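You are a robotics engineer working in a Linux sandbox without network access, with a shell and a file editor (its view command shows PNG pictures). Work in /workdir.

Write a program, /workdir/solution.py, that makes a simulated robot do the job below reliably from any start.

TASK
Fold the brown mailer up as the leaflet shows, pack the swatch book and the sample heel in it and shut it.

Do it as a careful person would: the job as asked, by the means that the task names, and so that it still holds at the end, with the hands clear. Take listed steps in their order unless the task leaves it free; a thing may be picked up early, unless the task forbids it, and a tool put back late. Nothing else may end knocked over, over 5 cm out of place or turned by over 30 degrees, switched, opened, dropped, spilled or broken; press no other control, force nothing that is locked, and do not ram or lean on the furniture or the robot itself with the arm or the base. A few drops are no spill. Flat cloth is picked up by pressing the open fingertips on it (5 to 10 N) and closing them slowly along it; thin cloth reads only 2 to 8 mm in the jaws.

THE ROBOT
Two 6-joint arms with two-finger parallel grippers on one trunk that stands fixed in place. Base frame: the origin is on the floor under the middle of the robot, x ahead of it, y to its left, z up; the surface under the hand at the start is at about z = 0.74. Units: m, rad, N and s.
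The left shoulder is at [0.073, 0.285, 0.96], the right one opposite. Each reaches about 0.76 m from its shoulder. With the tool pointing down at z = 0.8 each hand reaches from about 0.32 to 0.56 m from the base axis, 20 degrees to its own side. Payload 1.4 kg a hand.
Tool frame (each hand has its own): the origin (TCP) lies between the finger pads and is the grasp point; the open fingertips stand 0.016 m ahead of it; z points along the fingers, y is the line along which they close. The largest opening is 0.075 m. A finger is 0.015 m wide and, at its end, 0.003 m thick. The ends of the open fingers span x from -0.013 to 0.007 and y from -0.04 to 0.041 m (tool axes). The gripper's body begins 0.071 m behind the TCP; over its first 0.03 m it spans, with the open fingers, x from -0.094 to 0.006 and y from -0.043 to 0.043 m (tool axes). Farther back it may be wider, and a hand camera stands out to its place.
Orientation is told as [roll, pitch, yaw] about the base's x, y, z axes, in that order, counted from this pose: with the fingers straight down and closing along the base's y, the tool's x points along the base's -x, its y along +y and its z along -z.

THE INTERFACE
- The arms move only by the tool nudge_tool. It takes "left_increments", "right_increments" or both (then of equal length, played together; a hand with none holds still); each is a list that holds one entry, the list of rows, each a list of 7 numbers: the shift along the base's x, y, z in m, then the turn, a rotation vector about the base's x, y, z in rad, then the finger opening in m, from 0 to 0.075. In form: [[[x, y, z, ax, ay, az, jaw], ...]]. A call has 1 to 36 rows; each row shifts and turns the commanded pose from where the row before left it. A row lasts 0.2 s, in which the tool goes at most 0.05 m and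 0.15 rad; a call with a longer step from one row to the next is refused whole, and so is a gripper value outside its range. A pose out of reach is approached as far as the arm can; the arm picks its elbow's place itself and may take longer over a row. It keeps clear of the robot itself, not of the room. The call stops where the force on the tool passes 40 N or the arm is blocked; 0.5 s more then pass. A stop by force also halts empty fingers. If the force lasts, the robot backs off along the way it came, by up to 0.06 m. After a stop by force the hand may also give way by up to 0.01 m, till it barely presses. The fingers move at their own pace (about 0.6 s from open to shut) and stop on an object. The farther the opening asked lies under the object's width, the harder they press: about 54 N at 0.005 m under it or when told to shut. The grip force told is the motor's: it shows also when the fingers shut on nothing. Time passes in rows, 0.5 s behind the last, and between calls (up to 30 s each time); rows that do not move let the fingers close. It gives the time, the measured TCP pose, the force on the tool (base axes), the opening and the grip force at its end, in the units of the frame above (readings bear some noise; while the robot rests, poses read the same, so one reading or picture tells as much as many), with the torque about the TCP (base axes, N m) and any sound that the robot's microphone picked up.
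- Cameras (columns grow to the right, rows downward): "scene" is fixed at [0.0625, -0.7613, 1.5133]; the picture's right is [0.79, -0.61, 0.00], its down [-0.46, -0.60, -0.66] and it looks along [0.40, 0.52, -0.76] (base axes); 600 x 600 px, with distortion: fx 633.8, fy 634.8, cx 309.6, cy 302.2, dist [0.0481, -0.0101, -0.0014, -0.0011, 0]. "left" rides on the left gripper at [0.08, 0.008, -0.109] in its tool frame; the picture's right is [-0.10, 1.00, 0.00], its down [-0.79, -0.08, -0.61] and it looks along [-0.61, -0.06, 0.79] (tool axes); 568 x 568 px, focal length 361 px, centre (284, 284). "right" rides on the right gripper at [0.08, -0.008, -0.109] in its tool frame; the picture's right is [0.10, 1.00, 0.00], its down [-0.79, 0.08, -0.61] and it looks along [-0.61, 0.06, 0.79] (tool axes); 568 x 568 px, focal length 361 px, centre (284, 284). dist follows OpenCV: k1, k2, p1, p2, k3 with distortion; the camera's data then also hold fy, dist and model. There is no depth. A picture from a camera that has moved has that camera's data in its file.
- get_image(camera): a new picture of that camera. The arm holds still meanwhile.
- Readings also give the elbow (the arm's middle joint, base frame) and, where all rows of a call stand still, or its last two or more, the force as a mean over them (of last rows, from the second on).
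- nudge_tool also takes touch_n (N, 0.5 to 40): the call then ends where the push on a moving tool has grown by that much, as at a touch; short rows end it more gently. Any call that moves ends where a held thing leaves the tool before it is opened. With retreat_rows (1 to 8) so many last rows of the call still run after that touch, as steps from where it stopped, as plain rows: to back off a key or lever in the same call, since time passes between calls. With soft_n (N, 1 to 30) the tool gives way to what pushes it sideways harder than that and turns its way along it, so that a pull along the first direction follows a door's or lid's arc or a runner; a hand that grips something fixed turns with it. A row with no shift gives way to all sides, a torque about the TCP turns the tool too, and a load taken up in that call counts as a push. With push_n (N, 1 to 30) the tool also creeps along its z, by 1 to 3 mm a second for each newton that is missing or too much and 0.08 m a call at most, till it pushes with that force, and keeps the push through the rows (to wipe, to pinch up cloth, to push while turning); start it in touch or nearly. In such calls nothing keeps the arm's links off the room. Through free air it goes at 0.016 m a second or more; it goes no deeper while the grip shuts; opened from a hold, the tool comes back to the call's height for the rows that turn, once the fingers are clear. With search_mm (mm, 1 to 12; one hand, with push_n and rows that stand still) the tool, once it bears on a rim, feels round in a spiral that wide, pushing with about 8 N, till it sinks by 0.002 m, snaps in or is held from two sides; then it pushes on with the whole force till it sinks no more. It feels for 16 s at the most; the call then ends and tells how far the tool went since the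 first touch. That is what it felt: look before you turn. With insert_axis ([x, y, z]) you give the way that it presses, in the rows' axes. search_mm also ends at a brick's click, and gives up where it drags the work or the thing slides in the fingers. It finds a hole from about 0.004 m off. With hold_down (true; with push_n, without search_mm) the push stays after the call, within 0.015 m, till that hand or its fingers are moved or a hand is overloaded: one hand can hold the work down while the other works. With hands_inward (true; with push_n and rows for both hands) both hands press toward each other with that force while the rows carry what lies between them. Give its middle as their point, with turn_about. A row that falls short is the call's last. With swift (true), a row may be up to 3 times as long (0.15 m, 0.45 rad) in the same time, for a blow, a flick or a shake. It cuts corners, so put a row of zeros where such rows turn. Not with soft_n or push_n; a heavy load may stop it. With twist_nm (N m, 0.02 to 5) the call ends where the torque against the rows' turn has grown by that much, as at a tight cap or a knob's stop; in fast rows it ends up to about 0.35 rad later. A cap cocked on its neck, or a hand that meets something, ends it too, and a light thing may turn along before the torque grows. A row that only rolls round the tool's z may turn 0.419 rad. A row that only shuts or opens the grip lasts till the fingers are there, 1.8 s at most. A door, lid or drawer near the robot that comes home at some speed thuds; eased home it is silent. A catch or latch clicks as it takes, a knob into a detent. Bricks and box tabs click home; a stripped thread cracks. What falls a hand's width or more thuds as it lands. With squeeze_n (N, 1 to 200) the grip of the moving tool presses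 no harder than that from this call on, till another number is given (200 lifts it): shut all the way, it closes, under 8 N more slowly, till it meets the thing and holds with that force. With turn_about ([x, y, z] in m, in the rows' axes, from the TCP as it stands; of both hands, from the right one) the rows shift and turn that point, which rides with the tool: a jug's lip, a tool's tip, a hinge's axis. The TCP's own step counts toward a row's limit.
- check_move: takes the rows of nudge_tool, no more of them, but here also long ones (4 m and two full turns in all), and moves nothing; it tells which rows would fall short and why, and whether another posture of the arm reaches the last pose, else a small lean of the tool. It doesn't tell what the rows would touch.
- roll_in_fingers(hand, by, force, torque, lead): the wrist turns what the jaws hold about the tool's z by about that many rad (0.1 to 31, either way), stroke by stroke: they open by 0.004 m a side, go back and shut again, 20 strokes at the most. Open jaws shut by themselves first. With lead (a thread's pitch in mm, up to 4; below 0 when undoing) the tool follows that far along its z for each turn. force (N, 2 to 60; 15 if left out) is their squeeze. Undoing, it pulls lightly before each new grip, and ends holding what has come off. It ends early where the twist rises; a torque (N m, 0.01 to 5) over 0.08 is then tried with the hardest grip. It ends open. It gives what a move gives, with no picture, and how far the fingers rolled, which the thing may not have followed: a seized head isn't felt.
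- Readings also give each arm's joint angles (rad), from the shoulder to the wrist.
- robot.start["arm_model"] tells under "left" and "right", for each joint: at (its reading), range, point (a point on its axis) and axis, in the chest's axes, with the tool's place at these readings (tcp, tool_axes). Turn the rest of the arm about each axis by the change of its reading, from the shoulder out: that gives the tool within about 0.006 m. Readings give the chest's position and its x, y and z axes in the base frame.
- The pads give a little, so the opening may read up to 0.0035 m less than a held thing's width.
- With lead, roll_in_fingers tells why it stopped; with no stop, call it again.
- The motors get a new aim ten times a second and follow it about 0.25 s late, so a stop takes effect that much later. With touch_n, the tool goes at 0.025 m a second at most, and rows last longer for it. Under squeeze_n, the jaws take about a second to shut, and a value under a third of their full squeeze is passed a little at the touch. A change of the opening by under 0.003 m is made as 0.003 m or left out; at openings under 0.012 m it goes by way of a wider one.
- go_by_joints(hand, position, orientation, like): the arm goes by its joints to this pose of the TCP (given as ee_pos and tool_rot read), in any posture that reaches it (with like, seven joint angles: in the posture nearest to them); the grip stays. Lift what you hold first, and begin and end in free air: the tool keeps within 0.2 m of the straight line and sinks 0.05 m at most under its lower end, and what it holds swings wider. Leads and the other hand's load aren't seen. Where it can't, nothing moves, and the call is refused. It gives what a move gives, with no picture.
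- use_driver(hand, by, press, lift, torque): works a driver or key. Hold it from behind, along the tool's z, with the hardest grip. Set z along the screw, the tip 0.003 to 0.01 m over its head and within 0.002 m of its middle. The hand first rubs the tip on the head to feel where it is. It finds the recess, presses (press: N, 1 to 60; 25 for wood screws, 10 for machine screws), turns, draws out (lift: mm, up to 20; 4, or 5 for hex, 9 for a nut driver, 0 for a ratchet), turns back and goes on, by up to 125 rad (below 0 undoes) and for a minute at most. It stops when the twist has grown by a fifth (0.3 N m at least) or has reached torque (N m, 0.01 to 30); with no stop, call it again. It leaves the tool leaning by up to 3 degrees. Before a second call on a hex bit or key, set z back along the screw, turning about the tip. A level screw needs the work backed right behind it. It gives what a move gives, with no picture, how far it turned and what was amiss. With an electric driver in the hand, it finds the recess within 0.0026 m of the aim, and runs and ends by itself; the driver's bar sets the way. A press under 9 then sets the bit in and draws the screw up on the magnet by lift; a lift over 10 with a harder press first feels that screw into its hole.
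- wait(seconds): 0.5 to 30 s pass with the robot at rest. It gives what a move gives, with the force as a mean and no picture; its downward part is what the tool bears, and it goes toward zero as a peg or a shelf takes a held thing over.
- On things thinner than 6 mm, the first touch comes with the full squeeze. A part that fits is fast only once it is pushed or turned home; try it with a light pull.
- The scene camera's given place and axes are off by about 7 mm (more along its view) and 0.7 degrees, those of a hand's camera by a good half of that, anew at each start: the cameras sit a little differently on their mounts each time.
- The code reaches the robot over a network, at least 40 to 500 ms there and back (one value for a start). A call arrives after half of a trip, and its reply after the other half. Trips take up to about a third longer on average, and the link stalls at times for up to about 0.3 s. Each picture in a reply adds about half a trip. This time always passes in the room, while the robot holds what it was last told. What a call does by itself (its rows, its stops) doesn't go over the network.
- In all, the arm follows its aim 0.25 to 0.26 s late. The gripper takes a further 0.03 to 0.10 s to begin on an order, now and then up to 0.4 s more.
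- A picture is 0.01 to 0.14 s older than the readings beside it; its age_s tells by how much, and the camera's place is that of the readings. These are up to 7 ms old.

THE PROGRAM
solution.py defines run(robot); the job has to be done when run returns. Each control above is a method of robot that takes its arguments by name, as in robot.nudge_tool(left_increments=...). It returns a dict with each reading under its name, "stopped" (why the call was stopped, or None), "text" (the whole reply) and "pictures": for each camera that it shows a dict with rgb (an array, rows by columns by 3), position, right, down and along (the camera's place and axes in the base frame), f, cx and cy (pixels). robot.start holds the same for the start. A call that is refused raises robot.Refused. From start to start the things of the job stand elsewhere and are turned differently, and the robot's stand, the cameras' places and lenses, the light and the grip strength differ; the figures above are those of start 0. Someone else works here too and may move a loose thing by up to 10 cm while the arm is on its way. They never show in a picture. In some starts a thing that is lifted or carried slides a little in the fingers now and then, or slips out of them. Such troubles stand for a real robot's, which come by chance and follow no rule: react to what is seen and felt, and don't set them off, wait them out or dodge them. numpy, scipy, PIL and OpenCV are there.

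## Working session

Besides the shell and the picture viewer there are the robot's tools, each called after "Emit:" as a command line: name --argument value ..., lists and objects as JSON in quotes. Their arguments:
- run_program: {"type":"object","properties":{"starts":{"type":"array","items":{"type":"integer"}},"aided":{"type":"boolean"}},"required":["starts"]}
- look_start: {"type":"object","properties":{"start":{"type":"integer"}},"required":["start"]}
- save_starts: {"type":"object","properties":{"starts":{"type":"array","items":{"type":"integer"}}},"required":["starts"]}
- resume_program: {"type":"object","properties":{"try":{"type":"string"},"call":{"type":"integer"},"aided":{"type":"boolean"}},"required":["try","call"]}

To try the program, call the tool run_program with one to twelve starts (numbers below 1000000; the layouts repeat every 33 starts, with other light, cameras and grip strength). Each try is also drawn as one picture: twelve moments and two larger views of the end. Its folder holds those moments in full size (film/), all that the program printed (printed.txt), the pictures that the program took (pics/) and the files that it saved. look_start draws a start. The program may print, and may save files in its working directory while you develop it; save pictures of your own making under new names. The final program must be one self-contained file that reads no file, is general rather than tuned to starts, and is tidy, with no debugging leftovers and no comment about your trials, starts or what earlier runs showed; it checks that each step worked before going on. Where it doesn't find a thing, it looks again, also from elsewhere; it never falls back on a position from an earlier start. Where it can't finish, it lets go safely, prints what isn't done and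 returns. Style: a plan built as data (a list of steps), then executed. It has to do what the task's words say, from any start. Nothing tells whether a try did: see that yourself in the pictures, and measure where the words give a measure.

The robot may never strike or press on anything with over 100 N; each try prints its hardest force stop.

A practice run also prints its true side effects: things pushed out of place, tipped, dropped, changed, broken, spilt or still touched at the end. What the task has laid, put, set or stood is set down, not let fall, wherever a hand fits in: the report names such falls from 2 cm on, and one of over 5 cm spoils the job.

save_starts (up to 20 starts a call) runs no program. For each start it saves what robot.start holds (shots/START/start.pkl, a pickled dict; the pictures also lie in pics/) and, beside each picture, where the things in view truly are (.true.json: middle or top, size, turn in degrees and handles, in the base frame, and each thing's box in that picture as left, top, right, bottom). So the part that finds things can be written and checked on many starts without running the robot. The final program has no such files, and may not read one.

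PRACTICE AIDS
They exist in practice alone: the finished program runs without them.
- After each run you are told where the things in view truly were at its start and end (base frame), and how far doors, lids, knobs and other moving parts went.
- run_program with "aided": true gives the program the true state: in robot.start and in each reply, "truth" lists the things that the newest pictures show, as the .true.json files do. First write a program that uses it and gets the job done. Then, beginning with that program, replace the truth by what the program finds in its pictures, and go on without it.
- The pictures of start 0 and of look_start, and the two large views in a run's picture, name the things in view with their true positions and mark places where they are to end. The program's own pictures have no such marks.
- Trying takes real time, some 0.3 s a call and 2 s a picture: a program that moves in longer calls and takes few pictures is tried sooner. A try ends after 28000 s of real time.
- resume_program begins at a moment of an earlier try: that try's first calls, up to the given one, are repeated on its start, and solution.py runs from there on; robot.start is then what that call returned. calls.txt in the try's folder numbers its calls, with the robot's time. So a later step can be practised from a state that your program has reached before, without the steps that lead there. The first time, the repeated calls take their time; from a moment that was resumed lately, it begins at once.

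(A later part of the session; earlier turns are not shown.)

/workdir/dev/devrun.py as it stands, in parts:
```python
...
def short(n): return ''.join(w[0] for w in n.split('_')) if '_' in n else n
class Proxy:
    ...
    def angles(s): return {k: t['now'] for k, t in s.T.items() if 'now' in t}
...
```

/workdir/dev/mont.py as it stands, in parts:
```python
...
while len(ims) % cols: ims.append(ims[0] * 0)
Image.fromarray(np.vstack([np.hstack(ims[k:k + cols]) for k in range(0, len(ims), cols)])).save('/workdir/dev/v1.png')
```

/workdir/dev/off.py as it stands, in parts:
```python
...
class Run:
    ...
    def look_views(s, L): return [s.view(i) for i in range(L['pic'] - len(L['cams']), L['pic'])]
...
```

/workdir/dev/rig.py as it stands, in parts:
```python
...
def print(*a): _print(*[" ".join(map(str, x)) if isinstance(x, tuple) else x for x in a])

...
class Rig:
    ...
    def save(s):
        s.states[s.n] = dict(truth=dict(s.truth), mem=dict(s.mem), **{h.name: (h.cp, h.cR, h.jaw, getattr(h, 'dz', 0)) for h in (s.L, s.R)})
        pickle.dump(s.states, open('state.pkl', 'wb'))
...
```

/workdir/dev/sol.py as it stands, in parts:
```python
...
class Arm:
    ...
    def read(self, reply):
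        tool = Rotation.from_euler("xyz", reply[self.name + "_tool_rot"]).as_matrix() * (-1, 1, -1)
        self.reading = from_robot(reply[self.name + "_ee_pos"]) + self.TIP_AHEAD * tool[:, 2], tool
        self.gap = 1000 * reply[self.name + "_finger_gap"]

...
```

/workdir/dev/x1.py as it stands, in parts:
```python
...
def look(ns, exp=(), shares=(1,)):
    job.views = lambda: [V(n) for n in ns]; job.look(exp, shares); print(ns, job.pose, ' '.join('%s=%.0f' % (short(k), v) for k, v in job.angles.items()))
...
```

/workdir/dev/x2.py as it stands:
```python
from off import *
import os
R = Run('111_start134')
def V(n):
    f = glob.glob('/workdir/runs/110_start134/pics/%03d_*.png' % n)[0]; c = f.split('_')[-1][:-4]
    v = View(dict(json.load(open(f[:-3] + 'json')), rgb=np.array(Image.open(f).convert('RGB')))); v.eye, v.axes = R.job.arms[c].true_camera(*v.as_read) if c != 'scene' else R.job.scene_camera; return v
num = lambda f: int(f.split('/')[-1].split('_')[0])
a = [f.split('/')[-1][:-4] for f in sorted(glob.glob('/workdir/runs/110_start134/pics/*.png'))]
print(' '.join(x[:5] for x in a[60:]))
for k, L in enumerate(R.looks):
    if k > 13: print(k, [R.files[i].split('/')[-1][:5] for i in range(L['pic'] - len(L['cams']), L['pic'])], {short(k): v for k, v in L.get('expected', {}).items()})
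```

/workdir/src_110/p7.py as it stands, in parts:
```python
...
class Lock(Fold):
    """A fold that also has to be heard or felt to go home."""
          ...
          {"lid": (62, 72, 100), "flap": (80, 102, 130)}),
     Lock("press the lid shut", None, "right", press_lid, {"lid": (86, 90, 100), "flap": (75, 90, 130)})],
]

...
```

```bash
cd /workdir/dev; cat > x3.py <<'E'
exec(open('x2.py').read().split("print(")[0])
groups, cur = [], []
for x in a:
    n = int(x[:3])
    if n < 180 or n in (415, 429, 437, 451): continue
    cur.append(n)
    if 'scene' in x: groups.append(cur); cur = []
job = pickle.loads(R.states['fold the front wall up'][2]); job.angles['right_wing'] = 26
exps = [L.get('expected', {}) for L in R.looks[14:]] + [{}, dict(lid=90, flap=90)] * 5
print(len(groups), len(exps))
for ns, e in zip(groups, exps):
    job.views = lambda: [V(n) for n in ns]; job.look(e)
    if e: print(ns, job.pose, ' '.join('%s=%.0f' % (short(k), v) for k, v in job.angles.items()))
E
python3 x3.py
```

```text
59 59
[204, 205] [398.   -5.7  -7.1] base=0 front=74 back=26 lid=2 flap=1 lfe=0 lbe=2 lo=-1 lt=2 li=2 lw=2 rfe=-1 rbe=1 ro=3 rt=-1 ri=-2 rw=25
[224, 225] [397.1  -4.6  -7. ] base=0 front=65 back=96 lid=0 flap=1 lfe=-1 lbe=-33 lo=-0 lt=1 li=0 lw=3 rfe=-2 rbe=-34 ro=3 rt=-2 ri=-3 rw=24
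[243, 244] [411.1  -3.5   0.4] base=0 front=86 back=92 lid=1 flap=1 lfe=-1 lbe=-33 lo=0 lt=0 li=-0 lw=2 rfe=88 rbe=-34 ro=2 rt=-2 ri=-3 rw=24
[254, 255] [411.2  -3.6   0.3] base=0 front=86 back=82 lid=1 flap=-0 lfe=-3 lbe=-33 lo=-0 lt=1 li=1 lw=1 rfe=88 rbe=88 ro=2 rt=-1 ri=-2 rw=18
[275, 276] [411.1  -0.1  -0. ] base=0 front=85 back=82 lid=0 flap=-0 lfe=88 lbe=-35 lo=2 lt=-1 li=-1 lw=0 rfe=88 rbe=87 ro=2 rt=-1 ri=-2 rw=17
[285, 287] [411.4   0.2  -0.1] base=0 front=86 back=78 lid=0 flap=0 lfe=88 lbe=86 lo=2 lt=-1 li=-1 lw=1 rfe=88 rbe=87 ro=2 rt=-1 ri=-2 rw=17
[298, 299] [410.9   0.2  -0. ] base=0 front=86 back=89 lid=1 flap=-0 lfe=88 lbe=85 lo=2 lt=-1 li=-1 lw=0 rfe=88 rbe=88 ro=3 rt=-2 ri=-2 rw=17
[324, 325] [457.1   2.   -0. ] base=0 front=88 back=86 lid=-1 flap=0 lfe=88 lbe=83 lo=0 lt=-1 li=22 lw=1 rfe=88 rbe=86 ro=1 rt=-1 ri=-1 rw=18
[346, 347] [459.7  -0.9  -1.1] base=0 front=89 back=88 lid=-1 flap=0 lfe=88 lbe=83 lo=90 lt=90 li=90 lw=0 rfe=88 rbe=87 ro=-0 rt=1 ri=0 rw=18
[365, 366] [467.6   1.1   0.8] base=0 front=90 back=88 lid=-1 flap=0 lfe=88 lbe=83 lo=92 lt=90 li=90 lw=5 rfe=88 rbe=86 ro=0 rt=0 ri=1 rw=-4
[381, 382] [466.9   1.2   0.9] base=0 front=92 back=88 lid=-1 flap=0 lfe=88 lbe=83 lo=92 lt=90 li=90 lw=4 rfe=88 rbe=87 ro=0 rt=1 ri=24 rw=-4
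[403, 404] [468.5   3.    1. ] base=0 front=94 back=90 lid=-1 flap=0 lfe=88 lbe=83 lo=93 lt=91 li=90 lw=3 rfe=88 rbe=86 ro=89 rt=90 ri=90 rw=-5
[470, 471] [470.7   2.7   0.6] base=0 front=95 back=90 lid=0 flap=65 lfe=88 lbe=83 lo=92 lt=91 li=90 lw=-1 rfe=88 rbe=86 ro=89 rt=90 ri=90 rw=-5
[492, 495, 496] [471.6   2.9   0.9] base=0 front=96 back=90 lid=-2 flap=65 lfe=88 lbe=83 lo=91 lt=91 li=90 lw=-3 rfe=87 rbe=86 ro=89 rt=90 ri=90 rw=85
[528, 530, 531] [472.8  -0.1  -0.2] base=0 front=96 back=90 lid=-2 flap=55 lfe=88 lbe=82 lo=89 lt=91 li=90 lw=83 rfe=87 rbe=86 ro=90 rt=90 ri=90 rw=88
[577, 578] [424.8  -9.7  -0.6] base=0 front=96 back=92 lid=86 flap=102 lfe=87 lbe=82 lo=91 lt=91 li=90 lw=84 rfe=87 rbe=86 ro=91 rt=90 ri=90 rw=88
[589, 590, 591] [424.7 -11.5  -0.6] base=0 front=97 back=92 lid=83 flap=87 lfe=87 lbe=84 lo=92 lt=91 li=90 lw=84 rfe=87 rbe=86 ro=92 rt=90 ri=90 rw=88
[600, 601, 602] [424.6 -11.   -0.7] base=0 front=96 back=92 lid=84 flap=86 lfe=87 lbe=84 lo=92 lt=91 li=90 lw=84 rfe=87 rbe=86 ro=91 rt=90 ri=90 rw=88
[611, 612, 613] [424.8 -11.1  -0.7] base=0 front=96 back=92 lid=84 flap=86 lfe=87 lbe=84 lo=92 lt=91 li=90 lw=85 rfe=87 rbe=86 ro=92 rt=90 ri=90 rw=88
[622, 623, 624] [424.8 -10.7  -0.6] base=0 front=96 back=92 lid=83 flap=90 lfe=87 lbe=84 lo=92 lt=91 li=90 lw=85 rfe=87 rbe=86 ro=92 rt=90 ri=90 rw=88
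[633, 634, 635] [424.7 -10.7  -0.6] base=0 front=97 back=92 lid=84 flap=89 lfe=87 lbe=84 lo=92 lt=91 li=90 lw=85 rfe=86 rbe=86 ro=92 rt=90 ri=90 rw=88
[644, 645, 646] [424.9 -10.8  -0.7] base=0 front=97 back=92 lid=83 flap=87 lfe=87 lbe=84 lo=92 lt=91 li=90 lw=85 rfe=86 rbe=86 ro=92 rt=90 ri=90 rw=88
```

```bash
cd /workdir/dev; sed 's/^for ns, e in zip(groups, exps):/for ns, e in zip(groups, exps):\n    if e.get("lid") == 90: e = dict(front=90, back=90, lid=90, flap=90)/' x3.py > x4.py; python3 x4.py | tail -7 &
cat > x5.py <<'E'
from off import *
for d in sorted(glob.glob('/workdir/runs/10[138]_*')):
    try: R = Run(d.split('/')[-1])
    except Exception: continue
    L = R.looks[-1]
    if L.get('expected', {}).get('lid') != 90: continue
    out = []
    for e in (dict(lid=90, flap=90), dict(front=90, lid=90, flap=90), dict(front=90, back=90, lid=90, flap=90)):
        job = R.job; job.pose, job.angles = L['pose'], dict(L['angles']); job.views = lambda: R.look_views(L); job.look(e)
        out.append(' '.join('%.1f' % job.angles[k] for k in ('front', 'back', 'lid', 'flap')))
    print(d[-12:], 'was front %.0f back %.0f |' % (L['angles']['front'], L['angles']['back']), ' | '.join(out))
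E
python3 x5.py; wait
```

```text
[577, 578] [424.8  -9.7  -0.6] base=0 front=96 back=92 lid=86 flap=102 lfe=87 lbe=82 lo=91 lt=91 li=90 lw=84 rfe=87 rbe=86 ro=91 rt=90 ri=90 rw=88
[589, 590, 591] [424.7 -11.1  -0.7] base=0 front=90 back=92 lid=89 flap=90 lfe=87 lbe=84 lo=91 lt=91 li=90 lw=84 rfe=87 rbe=86 ro=91 rt=90 ri=90 rw=88
[600, 601, 602] [424.6 -10.7  -0.8] base=0 front=90 back=92 lid=89 flap=90 lfe=87 lbe=84 lo=91 lt=91 li=90 lw=84 rfe=87 rbe=86 ro=90 rt=90 ri=90 rw=88
[611, 612, 613] [424.9 -10.5  -0.6] base=0 front=90 back=92 lid=90 flap=90 lfe=87 lbe=84 lo=91 lt=91 li=90 lw=84 rfe=87 rbe=86 ro=91 rt=90 ri=90 rw=88
[622, 623, 624] [425.  -10.6  -0.6] base=0 front=90 back=92 lid=90 flap=90 lfe=87 lbe=84 lo=91 lt=91 li=90 lw=84 rfe=87 rbe=86 ro=91 rt=90 ri=90 rw=88
[633, 634, 635] [424.9 -10.3  -0.6] base=0 front=90 back=91 lid=88 flap=90 lfe=87 lbe=84 lo=91 lt=91 li=90 lw=84 rfe=87 rbe=86 ro=91 rt=90 ri=90 rw=88
[644, 645, 646] [424.8 -10.2  -0.6] base=0 front=90 back=91 lid=89 flap=90 lfe=87 lbe=84 lo=91 lt=91 li=90 lw=84 rfe=87 rbe=86 ro=91 rt=90 ri=90 rw=88
s/101_start0 was front 90 back 92 | 89.6 91.9 89.9 90.0 | 89.6 91.9 89.9 90.0 | 89.6 91.8 89.9 90.0
s/101_start1 was front 90 back 92 | 89.8 91.8 89.9 90.0 | 89.8 91.8 89.9 90.0 | 89.8 91.7 89.3 90.0
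/101_start13 was front 90 back 92 | 89.8 91.5 89.7 90.0 | 89.8 91.5 89.8 90.0 | 89.8 91.5 90.0 90.0
/101_start15 was front 90 back 92 | 89.7 91.7 90.0 90.0 | 89.7 91.7 90.0 90.0 | 89.7 91.6 89.9 90.0
/101_start16 was front 90 back 92 | 89.8 91.5 89.4 90.0 | 89.7 91.5 89.4 90.0 | 89.7 91.5 89.4 90.0
/101_start17 was front 90 back 92 | 89.5 91.6 89.8 90.0 | 89.5 91.6 89.8 90.0 | 89.5 91.0 87.9 90.0
s/101_start3 was front 90 back 92 | 89.6 91.9 89.7 90.0 | 89.6 91.9 89.7 90.0 | 89.6 91.7 88.5 90.0
s/101_start5 was front 90 back 92 | 89.5 91.7 90.0 90.0 | 89.5 91.7 90.0 90.0 | 89.4 91.1 87.7 90.0
s/101_start6 was front 90 back 91 | 89.6 91.7 90.0 90.0 | 89.6 91.7 90.0 90.0 | 89.6 91.1 87.8 90.0
/103_start18 was front 90 back 92 | 89.8 91.5 90.0 90.0 | 89.8 91.5 90.0 90.0 | 89.8 91.1 88.3 90.0
/103_start26 was front 90 back 92 | 89.6 91.7 90.0 90.0 | 89.6 91.7 90.0 90.0 | 89.8 91.4 89.5 90.0
/103_start39 was front 90 back 91 | 89.7 91.7 90.0 90.0 | 89.7 91.7 90.0 90.0 | 89.7 91.6 90.0 90.0
/103_start41 was front 90 back 92 | 89.7 91.6 90.0 90.0 | 89.7 91.6 89.9 90.0 | 89.7 91.5 90.1 90.0
/103_start45 was front 90 back 92 | 89.8 91.5 89.7 90.0 | 89.8 91.5 89.7 90.0 | 89.7 90.9 87.9 90.0
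/103_start60 was front 89 back 92 | 89.5 91.6 89.7 90.0 | 89.6 91.5 89.6 90.0 | 89.5 91.5 89.6 90.0
108_start103 was front 90 back 92 | 90.0 91.6 90.0 90.0 | 90.0 91.6 90.0 90.0 | 90.0 91.4 89.4 90.0
108_start129 was front 90 back 91 | 89.7 91.3 90.0 90.0 | 89.7 91.4 90.0 90.0 | 89.6 91.2 88.5 90.0
/108_start14 was front 90 back 92 | 90.2 91.7 88.9 90.0 | 90.2 91.7 88.9 90.0 | 90.2 91.5 88.8 90.0
/108_start18 was front 90 back 92 | 89.5 91.6 89.9 90.0 | 89.5 91.6 89.9 90.0 | 89.5 91.5 89.9 90.0
s/108_start2 was front 90 back 92 | 89.7 91.8 90.0 90.0 | 89.7 91.8 90.0 90.0 | 89.7 91.6 89.9 90.0
/108_start23 was front 90 back 92 | 89.5 91.6 90.0 90.0 | 89.5 91.6 90.0 90.0 | 89.5 91.5 89.3 90.0
/108_start30 was front 90 back 92 | 89.4 91.7 90.0 90.0 | 89.4 91.7 90.0 90.0 | 89.4 91.7 90.0 90.0
s/108_start7 was front 90 back 92 | 89.7 91.9 90.0 90.0 | 89.7 91.9 89.9 90.0 | 89.7 91.4 89.0 90.0
```

```bash
cd /workdir; python3 - <<'E'
p='src/p7.py'; s=open(p).read()
old='''     Lock("press the lid shut", None, "right", press_lid, {"lid": (86, 90, 100), "flap": (75, 90, 130)})],'''
new='''     Lock("press the lid shut", None, "right", press_lid,
          {"front": (80, 90, 105), "lid": (85, 90, 100), "flap": (75, 90, 130)})],'''
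assert old in s; open(p,'w').write(s.replace(old,new))
E
./build.sh; cd dev; sed -i 's/front=90, back=90, lid=90/front=90, lid=90/' x4.py; python3 x4.py | tail -6 | cut -c1-90; cd ..; sed -n 1,270p src/p6.py
```

```text
[589, 590, 591] [424.8 -10.9  -0.6] base=0 front=89 back=92 lid=90 flap=90 lfe=87 lbe=84 l
[600, 601, 602] [424.7 -10.6  -0.6] base=0 front=90 back=92 lid=90 flap=90 lfe=87 lbe=84 l
[611, 612, 613] [424.9 -10.4  -0.7] base=0 front=90 back=92 lid=90 flap=90 lfe=87 lbe=84 l
[622, 623, 624] [425.  -10.5  -0.6] base=0 front=90 back=92 lid=90 flap=90 lfe=87 lbe=84 l
[633, 634, 635] [424.9 -10.4  -0.7] base=0 front=90 back=92 lid=90 flap=90 lfe=87 lbe=84 l
[644, 645, 646] [424.8 -10.5  -0.6] base=0 front=90 back=92 lid=90 flap=90 lfe=87 lbe=84 l
# ------------------------------------------------------------------------------------- folding
# A crease springs back to about 0.57 of the angle it was bent to, so all are bent well past it.

def pry_up(job, hand, u, hinge, length, rise):
    """Pushes on a flat side panel's edge and lifts it by rise, so that it stays a little raised."""
    def edge(angle, push=0, lift=0, out=0, height=0):
        slope = max(angle / 2, angle - 22)
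        tip = (u, hinge + length * cos(angle) + 3 + out, length * sin(angle) + height)
        return hand.key(tip, attitude(95), (0, -push * cos(slope), lift - push * sin(slope)))

    def braced(*braces):
        return [job.hold.key(job.holder, brace=brace) for brace in braces]

    hand.swing(edge(0, out=20, height=80), edge(0, out=20, height=25))
    hand.move(edge(0, out=20), edge(0, 0, -2.5, out=20), step=8)
    job.body.move({hand.arm: [edge(0, 0, -2.5), edge(0, 12, -2.5)], job.holder.arm: braced(0, 5)}, step=5)
    for angle, push in ((20, 12), (30, 11), (38, 10), (45, 10), (52, 10), (58, 10)):
        hand.move(edge(angle, push, 1), step=3, hold=0)
        if hand.tip()[2] > rise or hand.tip()[1] < hinge + 15:
            break
    job.body.wait(1.5)
    job.body.move({hand.arm: [edge(35, out=2), edge(20, out=24), edge(20, out=24, height=50)],
                   job.holder.arm: braced(0)}, hold=0)


def under_lid(hand, angle, force=0, w=80):
    return hand.push(on_panel("back", (204, w, -5), back=angle), attitude(18, 22, -6), force)


def on_wing(hand, slant, jaw=0, force=0, offset=ZERO, **angles):
    """The key that holds the lid's wing; a front angle tilts all else up from the front wall."""
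    frames = panel_frames(ZERO, angles)
    (tilt, pivot), (turn, shift) = frames["front"], frames["left_wing"]
    tip = turn @ (198, 128, CARD / 2) + shift - pivot
    directions = np.array([(sin(slant), -cos(slant), 0), -X]) @ turn.T
    return hand.key(tip @ tilt + offset, directions @ tilt, force * frames["lid"][0][:, 2] @ tilt, jaw)


def break_crease(job, hand, wall, most, rest, force):
    """Takes the raised wing as a handle and swings the card up about a wall's crease."""
    def at(angle, jaw=0, force=0, offset=ZERO, **angles):
        slant, wing = blend(angle, ((0, -20, 38), (80, -39, 25)))
        return on_wing(hand, slant, jaw, force, offset, **{wall: angle, "left_wing": wing, **angles})

    wing = max(job.angles[hand.arm.name + "_wing"], 20)
    start = job.angles["back"] if wall == "back" and job.angles["back"] > 5 else 0
    outside = np.array([0, 40 * cos(wing - 20), 3 + 40 * sin(wing - 20)])
    high, low, *way_in = [at(start, 45, 0, offset, left_wing=max(wing, 38))
                          for offset in (outside + 85 * Z, outside + 22 * Z, outside, 3 * Z)]
    hand.swing(high, low)
    hand.move(*way_in, step=8)
    hand.move(at(start, 15), at(start), hold=3, squeeze_n=200)
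    check_pinched(hand, "lid wing")
    hand.move(*[at(angle, 0, force, lid=6) for angle in np.linspace(start + 10, most, 8)], step=16, hold=8)
    hand.move(*map(at, np.linspace(most - 10, rest, 4)), step=25)
    hand.move(at(rest, 30), hold=2)
    hand.leave(at(rest, 30))
    change_hold(job, None)


def fold_front(job, hand):
    def at(u, z, forward=0, up=0, w=48):
        return hand.key((u, w, z), attitude(48, -8, 70), (forward, 0, up))

    hand.swing(at(-135, 90, w=130), at(-142, 35, w=70))
    hand.move(at(-143, 8))
    hand.move(at(-129, 6, 2, 0.5), at(-119, 22, 4, 1), at(-102, 37, 5, 1), at(-69, 44, 6), at(-46, 40, 5, -3),
              at(-35, 32, 4.7, -5.2), hold=8)
    hand.move(at(-46, 40, 1), at(-65, 44), at(-95, 44), at(-105, 100, w=100), step=20, hold=0)


# The back wall's angle, the finger's spot on it or the lid, the finger's attitude and its force.
BACK_SWEEP = ((45, 208, 76, (18, 16, -6), 2), (65, 204, 72, (18, 8, -6), 2), (85, 199, 70, (18, 5, -6), 2),
              (100, 192, 70, (20, 8, -8), 2.3), (114, 184, 72, (22, 12, -5), 2.5), (128, 164, 70, (30, 12, 12), 3),
              (136, 136, 62, (42, 0, 45), 5), (140, 111, 52, (52, -12, 80), 8), (146, 110, 52, (52, -12, 80), 12))


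def fold_back(job, hand):
    def keys(rows, share):
        return [hand.push(on_panel("back", (u, w, -3.5), back=angle), attitude(*way), share * force)
                for angle, u, w, way, force in rows]

    below = max(job.angles["back"] - 12, 15)
    hand.swing(under_lid(hand, below + 25, w=230), under_lid(hand, below, w=190))
    hand.move(under_lid(hand, below), *keys(BACK_SWEEP, 1), step=14)
    for _ in range(3):
        lever = np.hypot(*(hand.tip() - PANELS["back"].hinge)[::2])
        hand.move(*keys(BACK_SWEEP[-1:], np.clip(64 / lever, 1, 1.5)), hold=24)
    hand.move(*keys(BACK_SWEEP[-2:2:-1], 0.3), under_lid(hand, 80), under_lid(hand, 78, w=200), step=15, hold=0)


# The ear's angle and the finger's attitude there.
EAR_ATTITUDES = {"front": ((0, 52, 0, 85), (60, 50, 12, 80), (110, 45, 18, 45), (150, 42, 14, 10)),
                 "back": ((-30, 45, 6, 14), (0, 44, 16, 12), (60, 37, 35, 0), (150, 37, 44, 0))}


def fold_ear(job, hand, wall):
    def behind(angle, force=0, gap=3.5):
        ear = f"left_{wall}_ear"
        spot = (81 if wall == "back" else -81, 137, -gap)
        contact = on_panel(ear, spot, **{wall: 85, ear: angle})
        return hand.push(contact, attitude(*blend(angle, EAR_ATTITUDES[wall])), force)

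    if wall == "front":
        hand.enter(behind(0, gap=43), 90)
        hand.move(hand.arm.backed(behind(0, gap=43), 8), behind(0, gap=20), step=15)
    else:
        way_round = [hand.key(tip, attitude(45, 12, 14)) for tip in ((120, 215, 110), (138, 160, 60), (132, 130, 20))]
        hand.swing(way_round[0])
        hand.move(*way_round[1:], behind(-30, gap=13), behind(-30, 2.5), behind(-15, 2.5), step=15)
    hand.move(*[behind(angle, 2.3) for angle in (0, 15, 30, 45, 60, 81, 102, 123, 146)])
    job.body.wait(6)
    hand.leave(behind(125), behind(100), behind(80, gap=10), distance=90)


def on_flap(hand, flap=0, jaw=0, lid=0, back=90):
    tip, _ = on_panel("flap", (273, 64, CARD / 2), back=back, lid=lid, flap=flap)
    return hand.key(tip, attitude(22, 0, 90, max(back - 90 + lid + flap, 0)), jaw=jaw)


def pinch_flap(job, hand):
    angles = {name: job.angles[name] for name in ("back", "lid", "flap")}
    hand.enter(on_flap(hand, jaw=60, **angles))
    hand.move(on_flap(hand, jaw=60, **angles), step=20)
    hand.move(on_flap(hand, jaw=15, **angles), on_flap(hand, **angles), hold=3)
    check_pinched(hand, "tuck flap")


def right_back_wall(job, hand):
    """Sets the back wall upright, with the lid as a handle."""
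    pinch_flap(job, hand)
    hand.move(on_flap(hand, back=92, lid=5), hold=4)
    hand.move(on_flap(hand, back=88), hold=3)
    hand.move(on_flap(hand, back=88, jaw=40), hold=2)
    hand.leave(on_flap(hand, back=88, jaw=40))


def bend_wing_back(job, hand):
    """Gets the lid's wing out of the side wall's way."""
    def before(angle, force=0, gap=4, w=126):
        contact = on_panel("left_wing", (184, w, CARD + gap), back=90 - force, lid=-2 * force, left_wing=angle)
        return hand.push(contact, attitude(35, 42), -force)

    start = job.angles[hand.arm.name + "_wing"]
    hand.enter(before(start, gap=20))
    hand.move(before(start, gap=20), before(min(start, 0), 2), before(-25, 3), before(-55, 3.5), hold=10)
    hand.leave(before(-25), before(0, gap=15))


# The angles of the two creases at the wall's top, the finger's spot on the inner wall, and the
# forces on the outer and inner walls. Pushing close to the creases makes the outer one give first.
ROLL_SWEEP = ((0, 26, 12, 0, 2), (12, 40, 12, 0, 7), (20, 50, 12, 0, 10), (40, 55, 13, 0, 11), (65, 55, 14, 1, 10),
              (75, 55, 20, 2, 6))


def roll_side_wall(job, hand):
    """Raises the outer wall, rolls the inner one over the ears and presses its tabs home."""
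    def on_inner(outer, top, inner, along, gap):
        return on_panel("left_inner", (-15, 173 + along, -gap), left_outer=outer, left_top=top, left_inner=inner)

    def raising(angle, force=2.5):
        jaw, slope, roll = blend(angle, ((0, 0, 35, 10), (20, 0, 32, 0), (90, 40, 28, 0)))
        tip, way = on_inner(angle, 0, 26, 40, 3.5)
        directions = attitude(slope, 33, roll)
        return hand.key(tip + np.cross(*directions) * jaw / 2, directions, jaw=jaw, loads=[(tip, force * way)])

    def rolling(top, inner, along, outer_force, inner_force, outer=90, gap=0.5):
        first, first_way = on_panel("left_outer", (-15, 151, -gap), left_outer=outer)
        second, second_way = on_inner(outer, top, inner, along, gap)
        first[1] = max(first[1], second[1] + 0.5 * (second[2] - first[2]))
        pointing = cos(35) * unit(np.cross(X, second - first)) + sin(35) * X
        key = hand.span([(first, outer_force * first_way), (second, inner_force * second_way)], pointing, -X)
        return {hand.arm: [key], job.holder.arm: [job.hold.key(job.holder, brace=-0.5 * inner_force * second_way[1])]}

    def astride(u, z, jaw, force=0, pull=0, lean=46):
        tip, directions = np.array([u, min(106 - jaw / 2, 100), z]), attitude(90 - lean, 90, 90)
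        return hand.key(tip, directions, jaw=jaw, loads=[(tip - 80 * directions[0], -force * Z), (tip, pull * Y)])

    if job.angles[hand.arm.name + "_top"] + job.angles[hand.arm.name + "_inner"] > 65:
        [key] = rolling(55, 55, 13, 0, 0, min(job.angles[hand.arm.name + "_outer"], 90), 14)[hand.arm]
        hand.enter(key)
        hand.move(key)
    else:
        high, low, *way_in = [hand.key(tip, attitude(36, 33, 10))
                              for tip in ((-35, 270, 90), (-35, 258, 25), (-32, 247, 5), (-15, 217, 5))]
        hand.swing(high, low)
        hand.move(*way_in, raising(0, 1))
        hand.move(*map(raising, range(15, 91, 15)))
        for further in (0, 7, 14):
            for row in np.add(ROLL_SWEEP[:3], (0, 0, further, 0, 0)):
                job.body.move(rolling(*row), step=10, hold=2)
            if hand.tip()[1] < 103:
                break
    for row in ROLL_SWEEP[3:]:
        job.body.move(rolling(*row), step=10, hold=2)
    job.body.heard = ""
    hand.move(astride(-5, 42, 36, 2, lean=35), astride(32, 30, 44, 1), astride(36, 12, 44, 2), step=6)
    hand.move(*[astride(36, 12, jaw, 1) for jaw in (38, 32, 26, 20, 14)], hold=0)
    # The palm presses the wall down, while an outward pull keeps the tabs over their slots.
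    # The jolt of their going home can stop the arm.
    for forces in ((20, 5), (23, 8), (26, 3), (28, 10)):
        with suppress(Trouble):
            hand.move(astride(36, 12, 14), astride(36, 12, 0), hold=6)
            hand.move(astride(36, 12, 0, *forces), step=8, hold=4)
            hand.move(astride(36, 12, 12.5, *forces), hold=6)
        if "click" in job.body.heard:
            job.home.add(hand.arm.name + "_inner")
            break
    hand.move(astride(28, 14, 14), astride(28, 24, 30), astride(-30, 95, 30), step=15, hold=0)
    hand.swing(hand.key((-60, 230, 150), attitude(70, 30), jaw=30))
    if "click" not in job.body.heard:
        raise Trouble("the side wall's tabs haven't clicked home")


# ------------------------------------------------------------------------- packing and shutting

def pack(job, thing, v):
    if not best_grasp(job, thing, [30], spare=30):
        set_aside(job, thing)
    hand, _ = pick_up(job, thing, [30])
    name, side = hand.arm.name, hand.arm.side

    def over(v):
        return job.hand(name, (*placed((0, v, 0), job.pose)[:2], job.pose[2]))

    hand.move(grasp(over(side * 240), 15, u=-45), step=25)
    job.look()
    hand.move(grasp(over(side * 190), 85, u=-45), grasp(over(v), 85, u=-20), grasp(over(v), 75), step=25)
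    check_held(hand, thing)
    hand.move(grasp(over(v), 28), step=15, hold=0)
    hand.move(grasp(over(v), 2), step=8, hold=2)
    jaw = open_a_little(hand, grasp(over(v), 2)).jaw
    hand.move(grasp(over(v), 33, jaw, u=-8), grasp(over(v), 105, jaw, u=-30), step=20)
    find(job, thing, [mailer_view(job, hand.arm)], over(v).pose)
    watch(job, name)


def packed(job, thing, v):
    u, v, _ = placed(thing.outline(-10), job.places[thing] - job.pose * (1, 1, 0)).dot(heading(job.pose[2])).T
    return np.all(np.abs(u) < 62) and np.all(np.abs(v) < 96)


def fold_flap(job, hand):
    """Pinches the tuck flap at the top of the upright lid and twists it over."""
    pinch_flap(job, hand)
    hand.move(*[on_flap(hand, angle) for angle in np.linspace(job.angles["flap"], 90, 7)],
              on_flap(hand, 102, lid=-10), step=30, hold=20)
    hand.move(on_flap(hand, 80), on_flap(hand, 58), step=30)
    hand.move(on_flap(hand, 58, 30), hold=2)
    hand.leave(on_flap(hand, 58, 30), distance=90)


def crease_wing(job, hand):
    """Twists the wing forward, since a push on it would rather bend the lid."""
    def pinch(angle, jaw=0, lid=0):
        return on_wing(hand, -35, jaw, back=90, lid=lid, left_wing=angle)

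    start, lid = np.clip(job.angles[hand.arm.name + "_wing"], 5, 40), job.angles["back"] + job.angles["lid"] - 90
    hand.enter(pinch(start, 50, lid))
    hand.move(pinch(start, 50, lid), step=20)
    hand.move(pinch(start, 15, lid), pinch(start, 0, lid), hold=3)
    check_pinched(hand, "lid wing")
    hand.move(*map(pinch, np.linspace(start + 15, 100, 7)), step=30, hold=8)
    hand.move(pinch(80), pinch(60), step=30)
    hand.move(pinch(60, 30), hold=2)
    hand.leave(pinch(60, 30))


def fold_wing(job, hand):
    def behind(angle, force=0, gap=3.5):
```

```bash
cd /workdir; cp dev/sol.py solution.py; rm -rf src_112; cp -r src src_112; python3 -c "import ast;ast.parse(open('solution.py').read())"; cat > dev/inside.py <<'E'
"""inside.py PREFIX: for each try, the open box just before the tuck and the shut box at the end -> dev/v1.png"""
import sys, glob, numpy as np, cv2
from PIL import Image
tiles = []
for d in sorted(glob.glob('/workdir/runs/%s_*' % sys.argv[1])):
    fs = sorted(glob.glob(d + '/pics/*.png'), key=lambda f: int(f.split('/')[-1].split('_')[0])); n = [int(f.split('/')[-1].split('_')[0]) for f in fs]
    k = max(i for i in range(len(n) - 1) if n[i + 1] - n[i] >= 18)
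    pair = []
    for f, box in ((fs[k - 1], (120, 110, 400, 390)), (fs[-1], (190, 130, 430, 370))):
        pair.append(np.array(Image.open(f).convert('RGB').crop(box).resize((230, 230))))
    im = np.hstack(pair); cv2.putText(im, d.split('start')[-1], (4, 20), 0, .7, (255, 255, 0), 2); tiles.append(im)
while len(tiles) % 3: tiles.append(tiles[0] * 0)
Image.fromarray(np.vstack([np.hstack(tiles[k:k + 3]) for k in range(0, len(tiles), 3)])).save('/workdir/dev/v1.png')
E
python3 dev/inside.py 110
```

```text
(no output)
```

View /workdir/dev/v1.png

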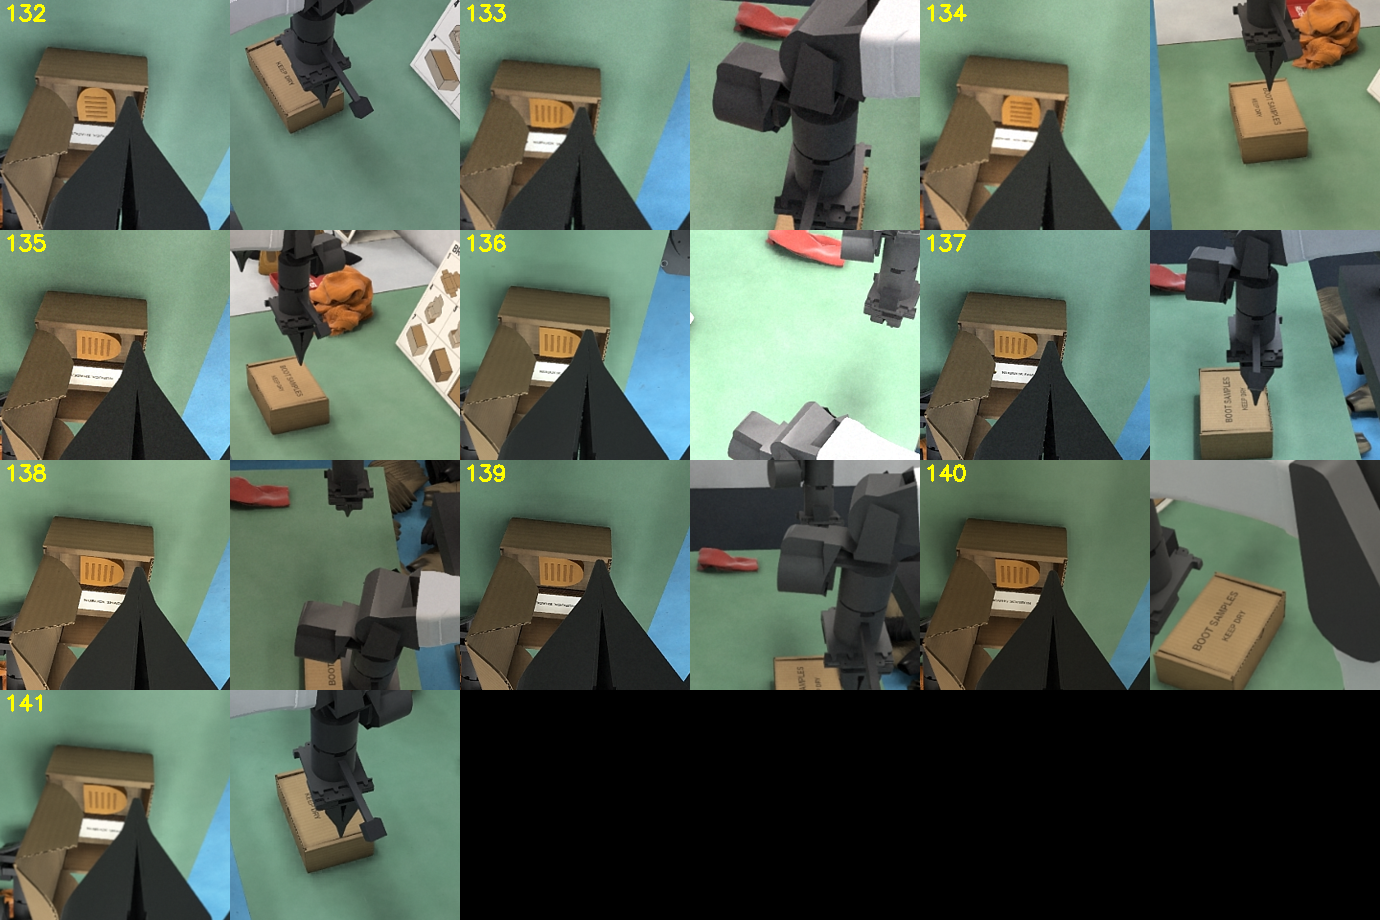

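Emit:
run_program --starts '[142,143,144,145,146,147,148,149,150,151,152,153]'

```text
start 142: the program ran to its end; ended at 1268 s after 578 calls; force stops 0; side effects: none; picture: runs/112_start142/film.png
truly, at the start (base frame, m): brown mailer middle [0.451, -0.124, 0.741], turned -53.0 degrees; swatch book middle [0.407, 0.247, 0.748], turned -86.0 degrees; brown mailer inside top [0.455, -0.122, 0.743], turned -53.0 degrees; sample heel middle [0.388, -0.466, 0.748], turned -10.0 degrees; brown mailer left inner wall middle [0.33, 0.04, 0.741], turned to 0.0 degrees (shut 90.0, open 0.0); brown mailer left wall top middle [0.35, 0.012, 0.741], turned to 0.0 degrees (shut 90.0, open 0.0); brown mailer left outer wall middle [0.371, -0.016, 0.741], turned to 0.0 degrees (shut 90.0, open 0.0); brown mailer left front ear middle [0.299, -0.077, 0.741], turned to -0.0 degrees (shut 90.0, open 0.0); brown mailer left back ear middle [0.45, 0.035, 0.741], turned to 0.0 degrees (shut 90.0, open 0.0); brown mailer front wall middle [0.375, -0.181, 0.741], turned to 0.0 degrees (shut 90.0, open 0.0); brown mailer left lid wing middle [0.535, 0.082, 0.741], turned to 0.0 degrees (shut 90.0, open 0.0); brown mailer back wall middle [0.528, -0.067, 0.741], turned to -0.0 degrees (shut 90.0, open 0.0); brown mailer lid middle [0.603, -0.011, 0.741], turned to 0.0 degrees (shut 90.0, open 0.0); brown mailer right front ear middle [0.453, -0.284, 0.741], turned to -0.0 degrees (shut 90.0, open 0.0); brown mailer right outer wall middle [0.532, -0.232, 0.741], turned to 0.0 degrees (shut 90.0, open 0.0)
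truly, at the end (base frame, m): brown mailer right wall top middle [0.415, -0.113, 0.804], turned to 91.0 degrees (shut 90.0, open 0.0); brown mailer left wall top middle [0.423, 0.087, 0.804], turned to 91.1 degrees (shut 90.0, open 0.0); brown mailer right outer wall middle [0.415, -0.116, 0.773], turned to 89.6 degrees (shut 90.0, open 0.0); brown mailer right lid wing middle [0.415, -0.105, 0.779], turned to 89.1 degrees (shut 90.0, open 0.0); brown mailer right inner wall middle [0.415, -0.109, 0.773], turned to 88.3 degrees (shut 90.0, open 0.0); brown mailer left outer wall middle [0.423, 0.09, 0.773], turned to 89.6 degrees (shut 90.0, open 0.0); brown mailer left lid wing middle [0.423, 0.079, 0.779], turned to 89.1 degrees (shut 90.0, open 0.0); brown mailer left inner wall middle [0.423, 0.083, 0.773], turned to 88.2 degrees (shut 90.0, open 0.0); brown mailer lid middle [0.419, -0.013, 0.802], turned to 90.9 degrees (shut 90.0, open 0.0); brown mailer front wall middle [0.355, -0.01, 0.773], turned to 89.2 degrees (shut 90.0, open 0.0); brown mailer back wall middle [0.482, -0.016, 0.773], turned to 91.2 degrees (shut 90.0, open 0.0); orange t-shirt middle [0.683, 0.393, 0.784], its own corners (two of the hem, then the upper outer ends) [[0.675, 0.487, 0.744], [0.702, 0.383, 0.742], [0.554, 0.474, 0.752], [0.742, 0.462, 0.741]], the middle of its top edge [0.651, 0.283, 0.744], 12% lying open
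truly, parts that move: brown mailer left inner wall turns from 90 (shut) to 0 (open) degrees: 0 at the start, 0 to 99.1 on the way, 88.2 at the end; brown mailer left wall top turns from 90 (shut) to 0 (open) degrees: 0 at the start, 0 to 97.8 on the way, 91.1 at the end; brown mailer left outer wall turns from 90 (shut) to 0 (open) degrees: 0 at the start, 0 to 90.5 on the way, 89.6 at the end; brown mailer left front ear turns from 90 (shut) to 0 (open) degrees: -0 at the start, -3.3 to 159.4 on the way, 89.6 at the end; brown mailer left back ear turns from 90 (shut) to 0 (open) degrees: 0 at the start, -59.5 to 141.5 on the way, 89.6 at the end; brown mailer front wall turns from 90 (shut) to 0 (open) degrees: 0 at the start, 0 to 136.2 on the way, 89.2 at the end; brown mailer left lid wing turns from 90 (shut) to 0 (open) degrees: 0 at the start, 0 to 143.6 on the way, 89.1 at the end; brown mailer back wall turns from 90 (shut) to 0 (open) degrees: -0 at the start, -1 to 156.6 on the way, 91.2 at the end
The mailer is folded, packed and shut.

start 143: the program ran to its end; ended at 1083 s after 558 calls; force stops 1, the hardest at 42 N; side effects: none; picture: runs/112_start143/film.png
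truly, at the start (base frame, m): brown mailer middle [0.355, -0.085, 0.741], turned -84.0 degrees; swatch book middle [0.464, 0.266, 0.748], turned -115.0 degrees; brown mailer inside top [0.359, -0.085, 0.743], turned -84.0 degrees; sample heel middle [0.395, -0.447, 0.748], turned -8.0 degrees; brown mailer right wall top middle [0.374, -0.254, 0.741], turned to 0.0 degrees (shut 90.0, open 0.0); brown mailer right inner wall middle [0.378, -0.288, 0.741], turned to 0.0 degrees (shut 90.0, open 0.0); brown mailer right front ear middle [0.276, -0.223, 0.741], turned to 0.0 degrees (shut 90.0, open 0.0); brown mailer right outer wall middle [0.37, -0.219, 0.741], turned to 0.0 degrees (shut 90.0, open 0.0); brown mailer right back ear middle [0.463, -0.203, 0.741], turned to 0.0 degrees (shut 90.0, open 0.0); brown mailer front wall middle [0.261, -0.095, 0.741], turned to 0.0 degrees (shut 90.0, open 0.0); brown mailer back wall middle [0.45, -0.075, 0.741], turned to -0.0 degrees (shut 90.0, open 0.0); brown mailer right lid wing middle [0.558, -0.179, 0.741], turned to 0.0 degrees (shut 90.0, open 0.0); orange t-shirt middle [0.683, 0.393, 0.784], its own corners (two of the hem, then the upper outer ends) [[0.675, 0.487, 0.744], [0.702, 0.383, 0.742], [0.554, 0.474, 0.752], [0.742, 0.462, 0.741]], the middle of its top edge [0.651, 0.283, 0.744], 12% lying open; brown mailer lid middle [0.544, -0.064, 0.741], turned to -0.0 degrees (shut 90.0, open 0.0); brown mailer left front ear middle [0.248, 0.033, 0.741], turned to -0.0 degrees (shut 90.0, open 0.0); brown mailer left outer wall middle [0.341, 0.049, 0.741], turned to 0.0 degrees (shut 90.0, open 0.0)
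truly, at the end (base frame, m): brown mailer right wall top middle [0.418, -0.106, 0.804], turned to 91.0 degrees (shut 90.0, open 0.0); brown mailer left wall top middle [0.417, 0.094, 0.804], turned to 91.7 degrees (shut 90.0, open 0.0); brown mailer right outer wall middle [0.418, -0.109, 0.773], turned to 89.6 degrees (shut 90.0, open 0.0); brown mailer right lid wing middle [0.417, -0.098, 0.779], turned to 89.1 degrees (shut 90.0, open 0.0); brown mailer right inner wall middle [0.418, -0.102, 0.773], turned to 88.3 degrees (shut 90.0, open 0.0); brown mailer left outer wall middle [0.417, 0.098, 0.773], turned to 89.6 degrees (shut 90.0, open 0.0); brown mailer left lid wing middle [0.416, 0.087, 0.779], turned to 89.0 degrees (shut 90.0, open 0.0); brown mailer left inner wall middle [0.417, 0.091, 0.773], turned to 87.6 degrees (shut 90.0, open 0.0); brown mailer lid middle [0.417, -0.006, 0.802], turned to 90.9 degrees (shut 90.0, open 0.0); brown mailer front wall middle [0.353, -0.006, 0.773], turned to 89.2 degrees (shut 90.0, open 0.0); brown mailer back wall middle [0.48, -0.005, 0.773], turned to 91.2 degrees (shut 90.0, open 0.0); orange t-shirt middle [0.683, 0.393, 0.784], its own corners (two of the hem, then the upper outer ends) [[0.675, 0.487, 0.744], [0.702, 0.383, 0.742], [0.554, 0.474, 0.752], [0.742, 0.462, 0.741]], the middle of its top edge [0.651, 0.283, 0.744], 12% lying open
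truly, parts that move: brown mailer right wall top turns from 90 (shut) to 0 (open) degrees: 0 at the start, 0 to 98.4 on the way, 91 at the end; brown mailer right inner wall turns from 90 (shut) to 0 (open) degrees: 0 at the start, 0 to 108.8 on the way, 88.3 at the end; brown mailer right front ear turns from 90 (shut) to 0 (open) degrees: 0 at the start, -4.5 to 164.3 on the way, 89.6 at the end; brown mailer right outer wall turns from 90 (shut) to 0 (open) degrees: 0 at the start, 0 to 90.5 on the way, 89.6 at the end; brown mailer right back ear turns from 90 (shut) to 0 (open) degrees: 0 at the start, -68.4 to 150.1 on the way, 89.6 at the end; brown mailer front wall turns from 90 (shut) to 0 (open) degrees: 0 at the start, 0 to 136.9 on the way, 89.2 at the end; brown mailer back wall turns from 90 (shut) to 0 (open) degrees: -0 at the start, -0.3 to 159.1 on the way, 91.2 at the end; brown mailer right lid wing turns from 90 (shut) to 0 (open) degrees: 0 at the start, -25.5 to 145.1 on the way, 89.1 at the end
The mailer is folded, packed and shut.

start 144: the program ran to its end; ended at 1178 s after 577 calls; force stops 0; side effects: none; picture: runs/112_start144/film.png
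truly, at the start (base frame, m): brown mailer middle [0.44, -0.153, 0.741], turned -116.0 degrees; swatch book middle [0.452, 0.189, 0.748], turned -80.0 degrees; brown mailer inside top [0.444, -0.154, 0.743], turned -116.0 degrees; sample heel middle [0.429, -0.513, 0.748], turned 5.0 degrees; brown mailer left front ear middle [0.411, 0.004, 0.741], turned to -0.0 degrees (shut 90.0, open 0.0); brown mailer front wall middle [0.355, -0.112, 0.741], turned to 0.0 degrees (shut 90.0, open 0.0); brown mailer right inner wall middle [0.352, -0.337, 0.741], turned to 0.0 degrees (shut 90.0, open 0.0); brown mailer left outer wall middle [0.499, -0.031, 0.741], turned to 0.0 degrees (shut 90.0, open 0.0); brown mailer left wall top middle [0.514, 0.001, 0.741], turned to 0.0 degrees (shut 90.0, open 0.0); brown mailer left inner wall middle [0.528, 0.032, 0.741], turned to 0.0 degrees (shut 90.0, open 0.0); brown mailer right wall top middle [0.367, -0.306, 0.741], turned to 0.0 degrees (shut 90.0, open 0.0); brown mailer right front ear middle [0.3, -0.228, 0.741], turned to -0.0 degrees (shut 90.0, open 0.0); brown mailer right outer wall middle [0.382, -0.275, 0.741], turned to 0.0 degrees (shut 90.0, open 0.0); brown mailer left back ear middle [0.581, -0.077, 0.741], turned to 0.0 degrees (shut 90.0, open 0.0); brown mailer right back ear middle [0.47, -0.309, 0.741], turned to 0.0 degrees (shut 90.0, open 0.0); brown mailer back wall middle [0.527, -0.194, 0.741], turned to -0.0 degrees (shut 90.0, open 0.0)
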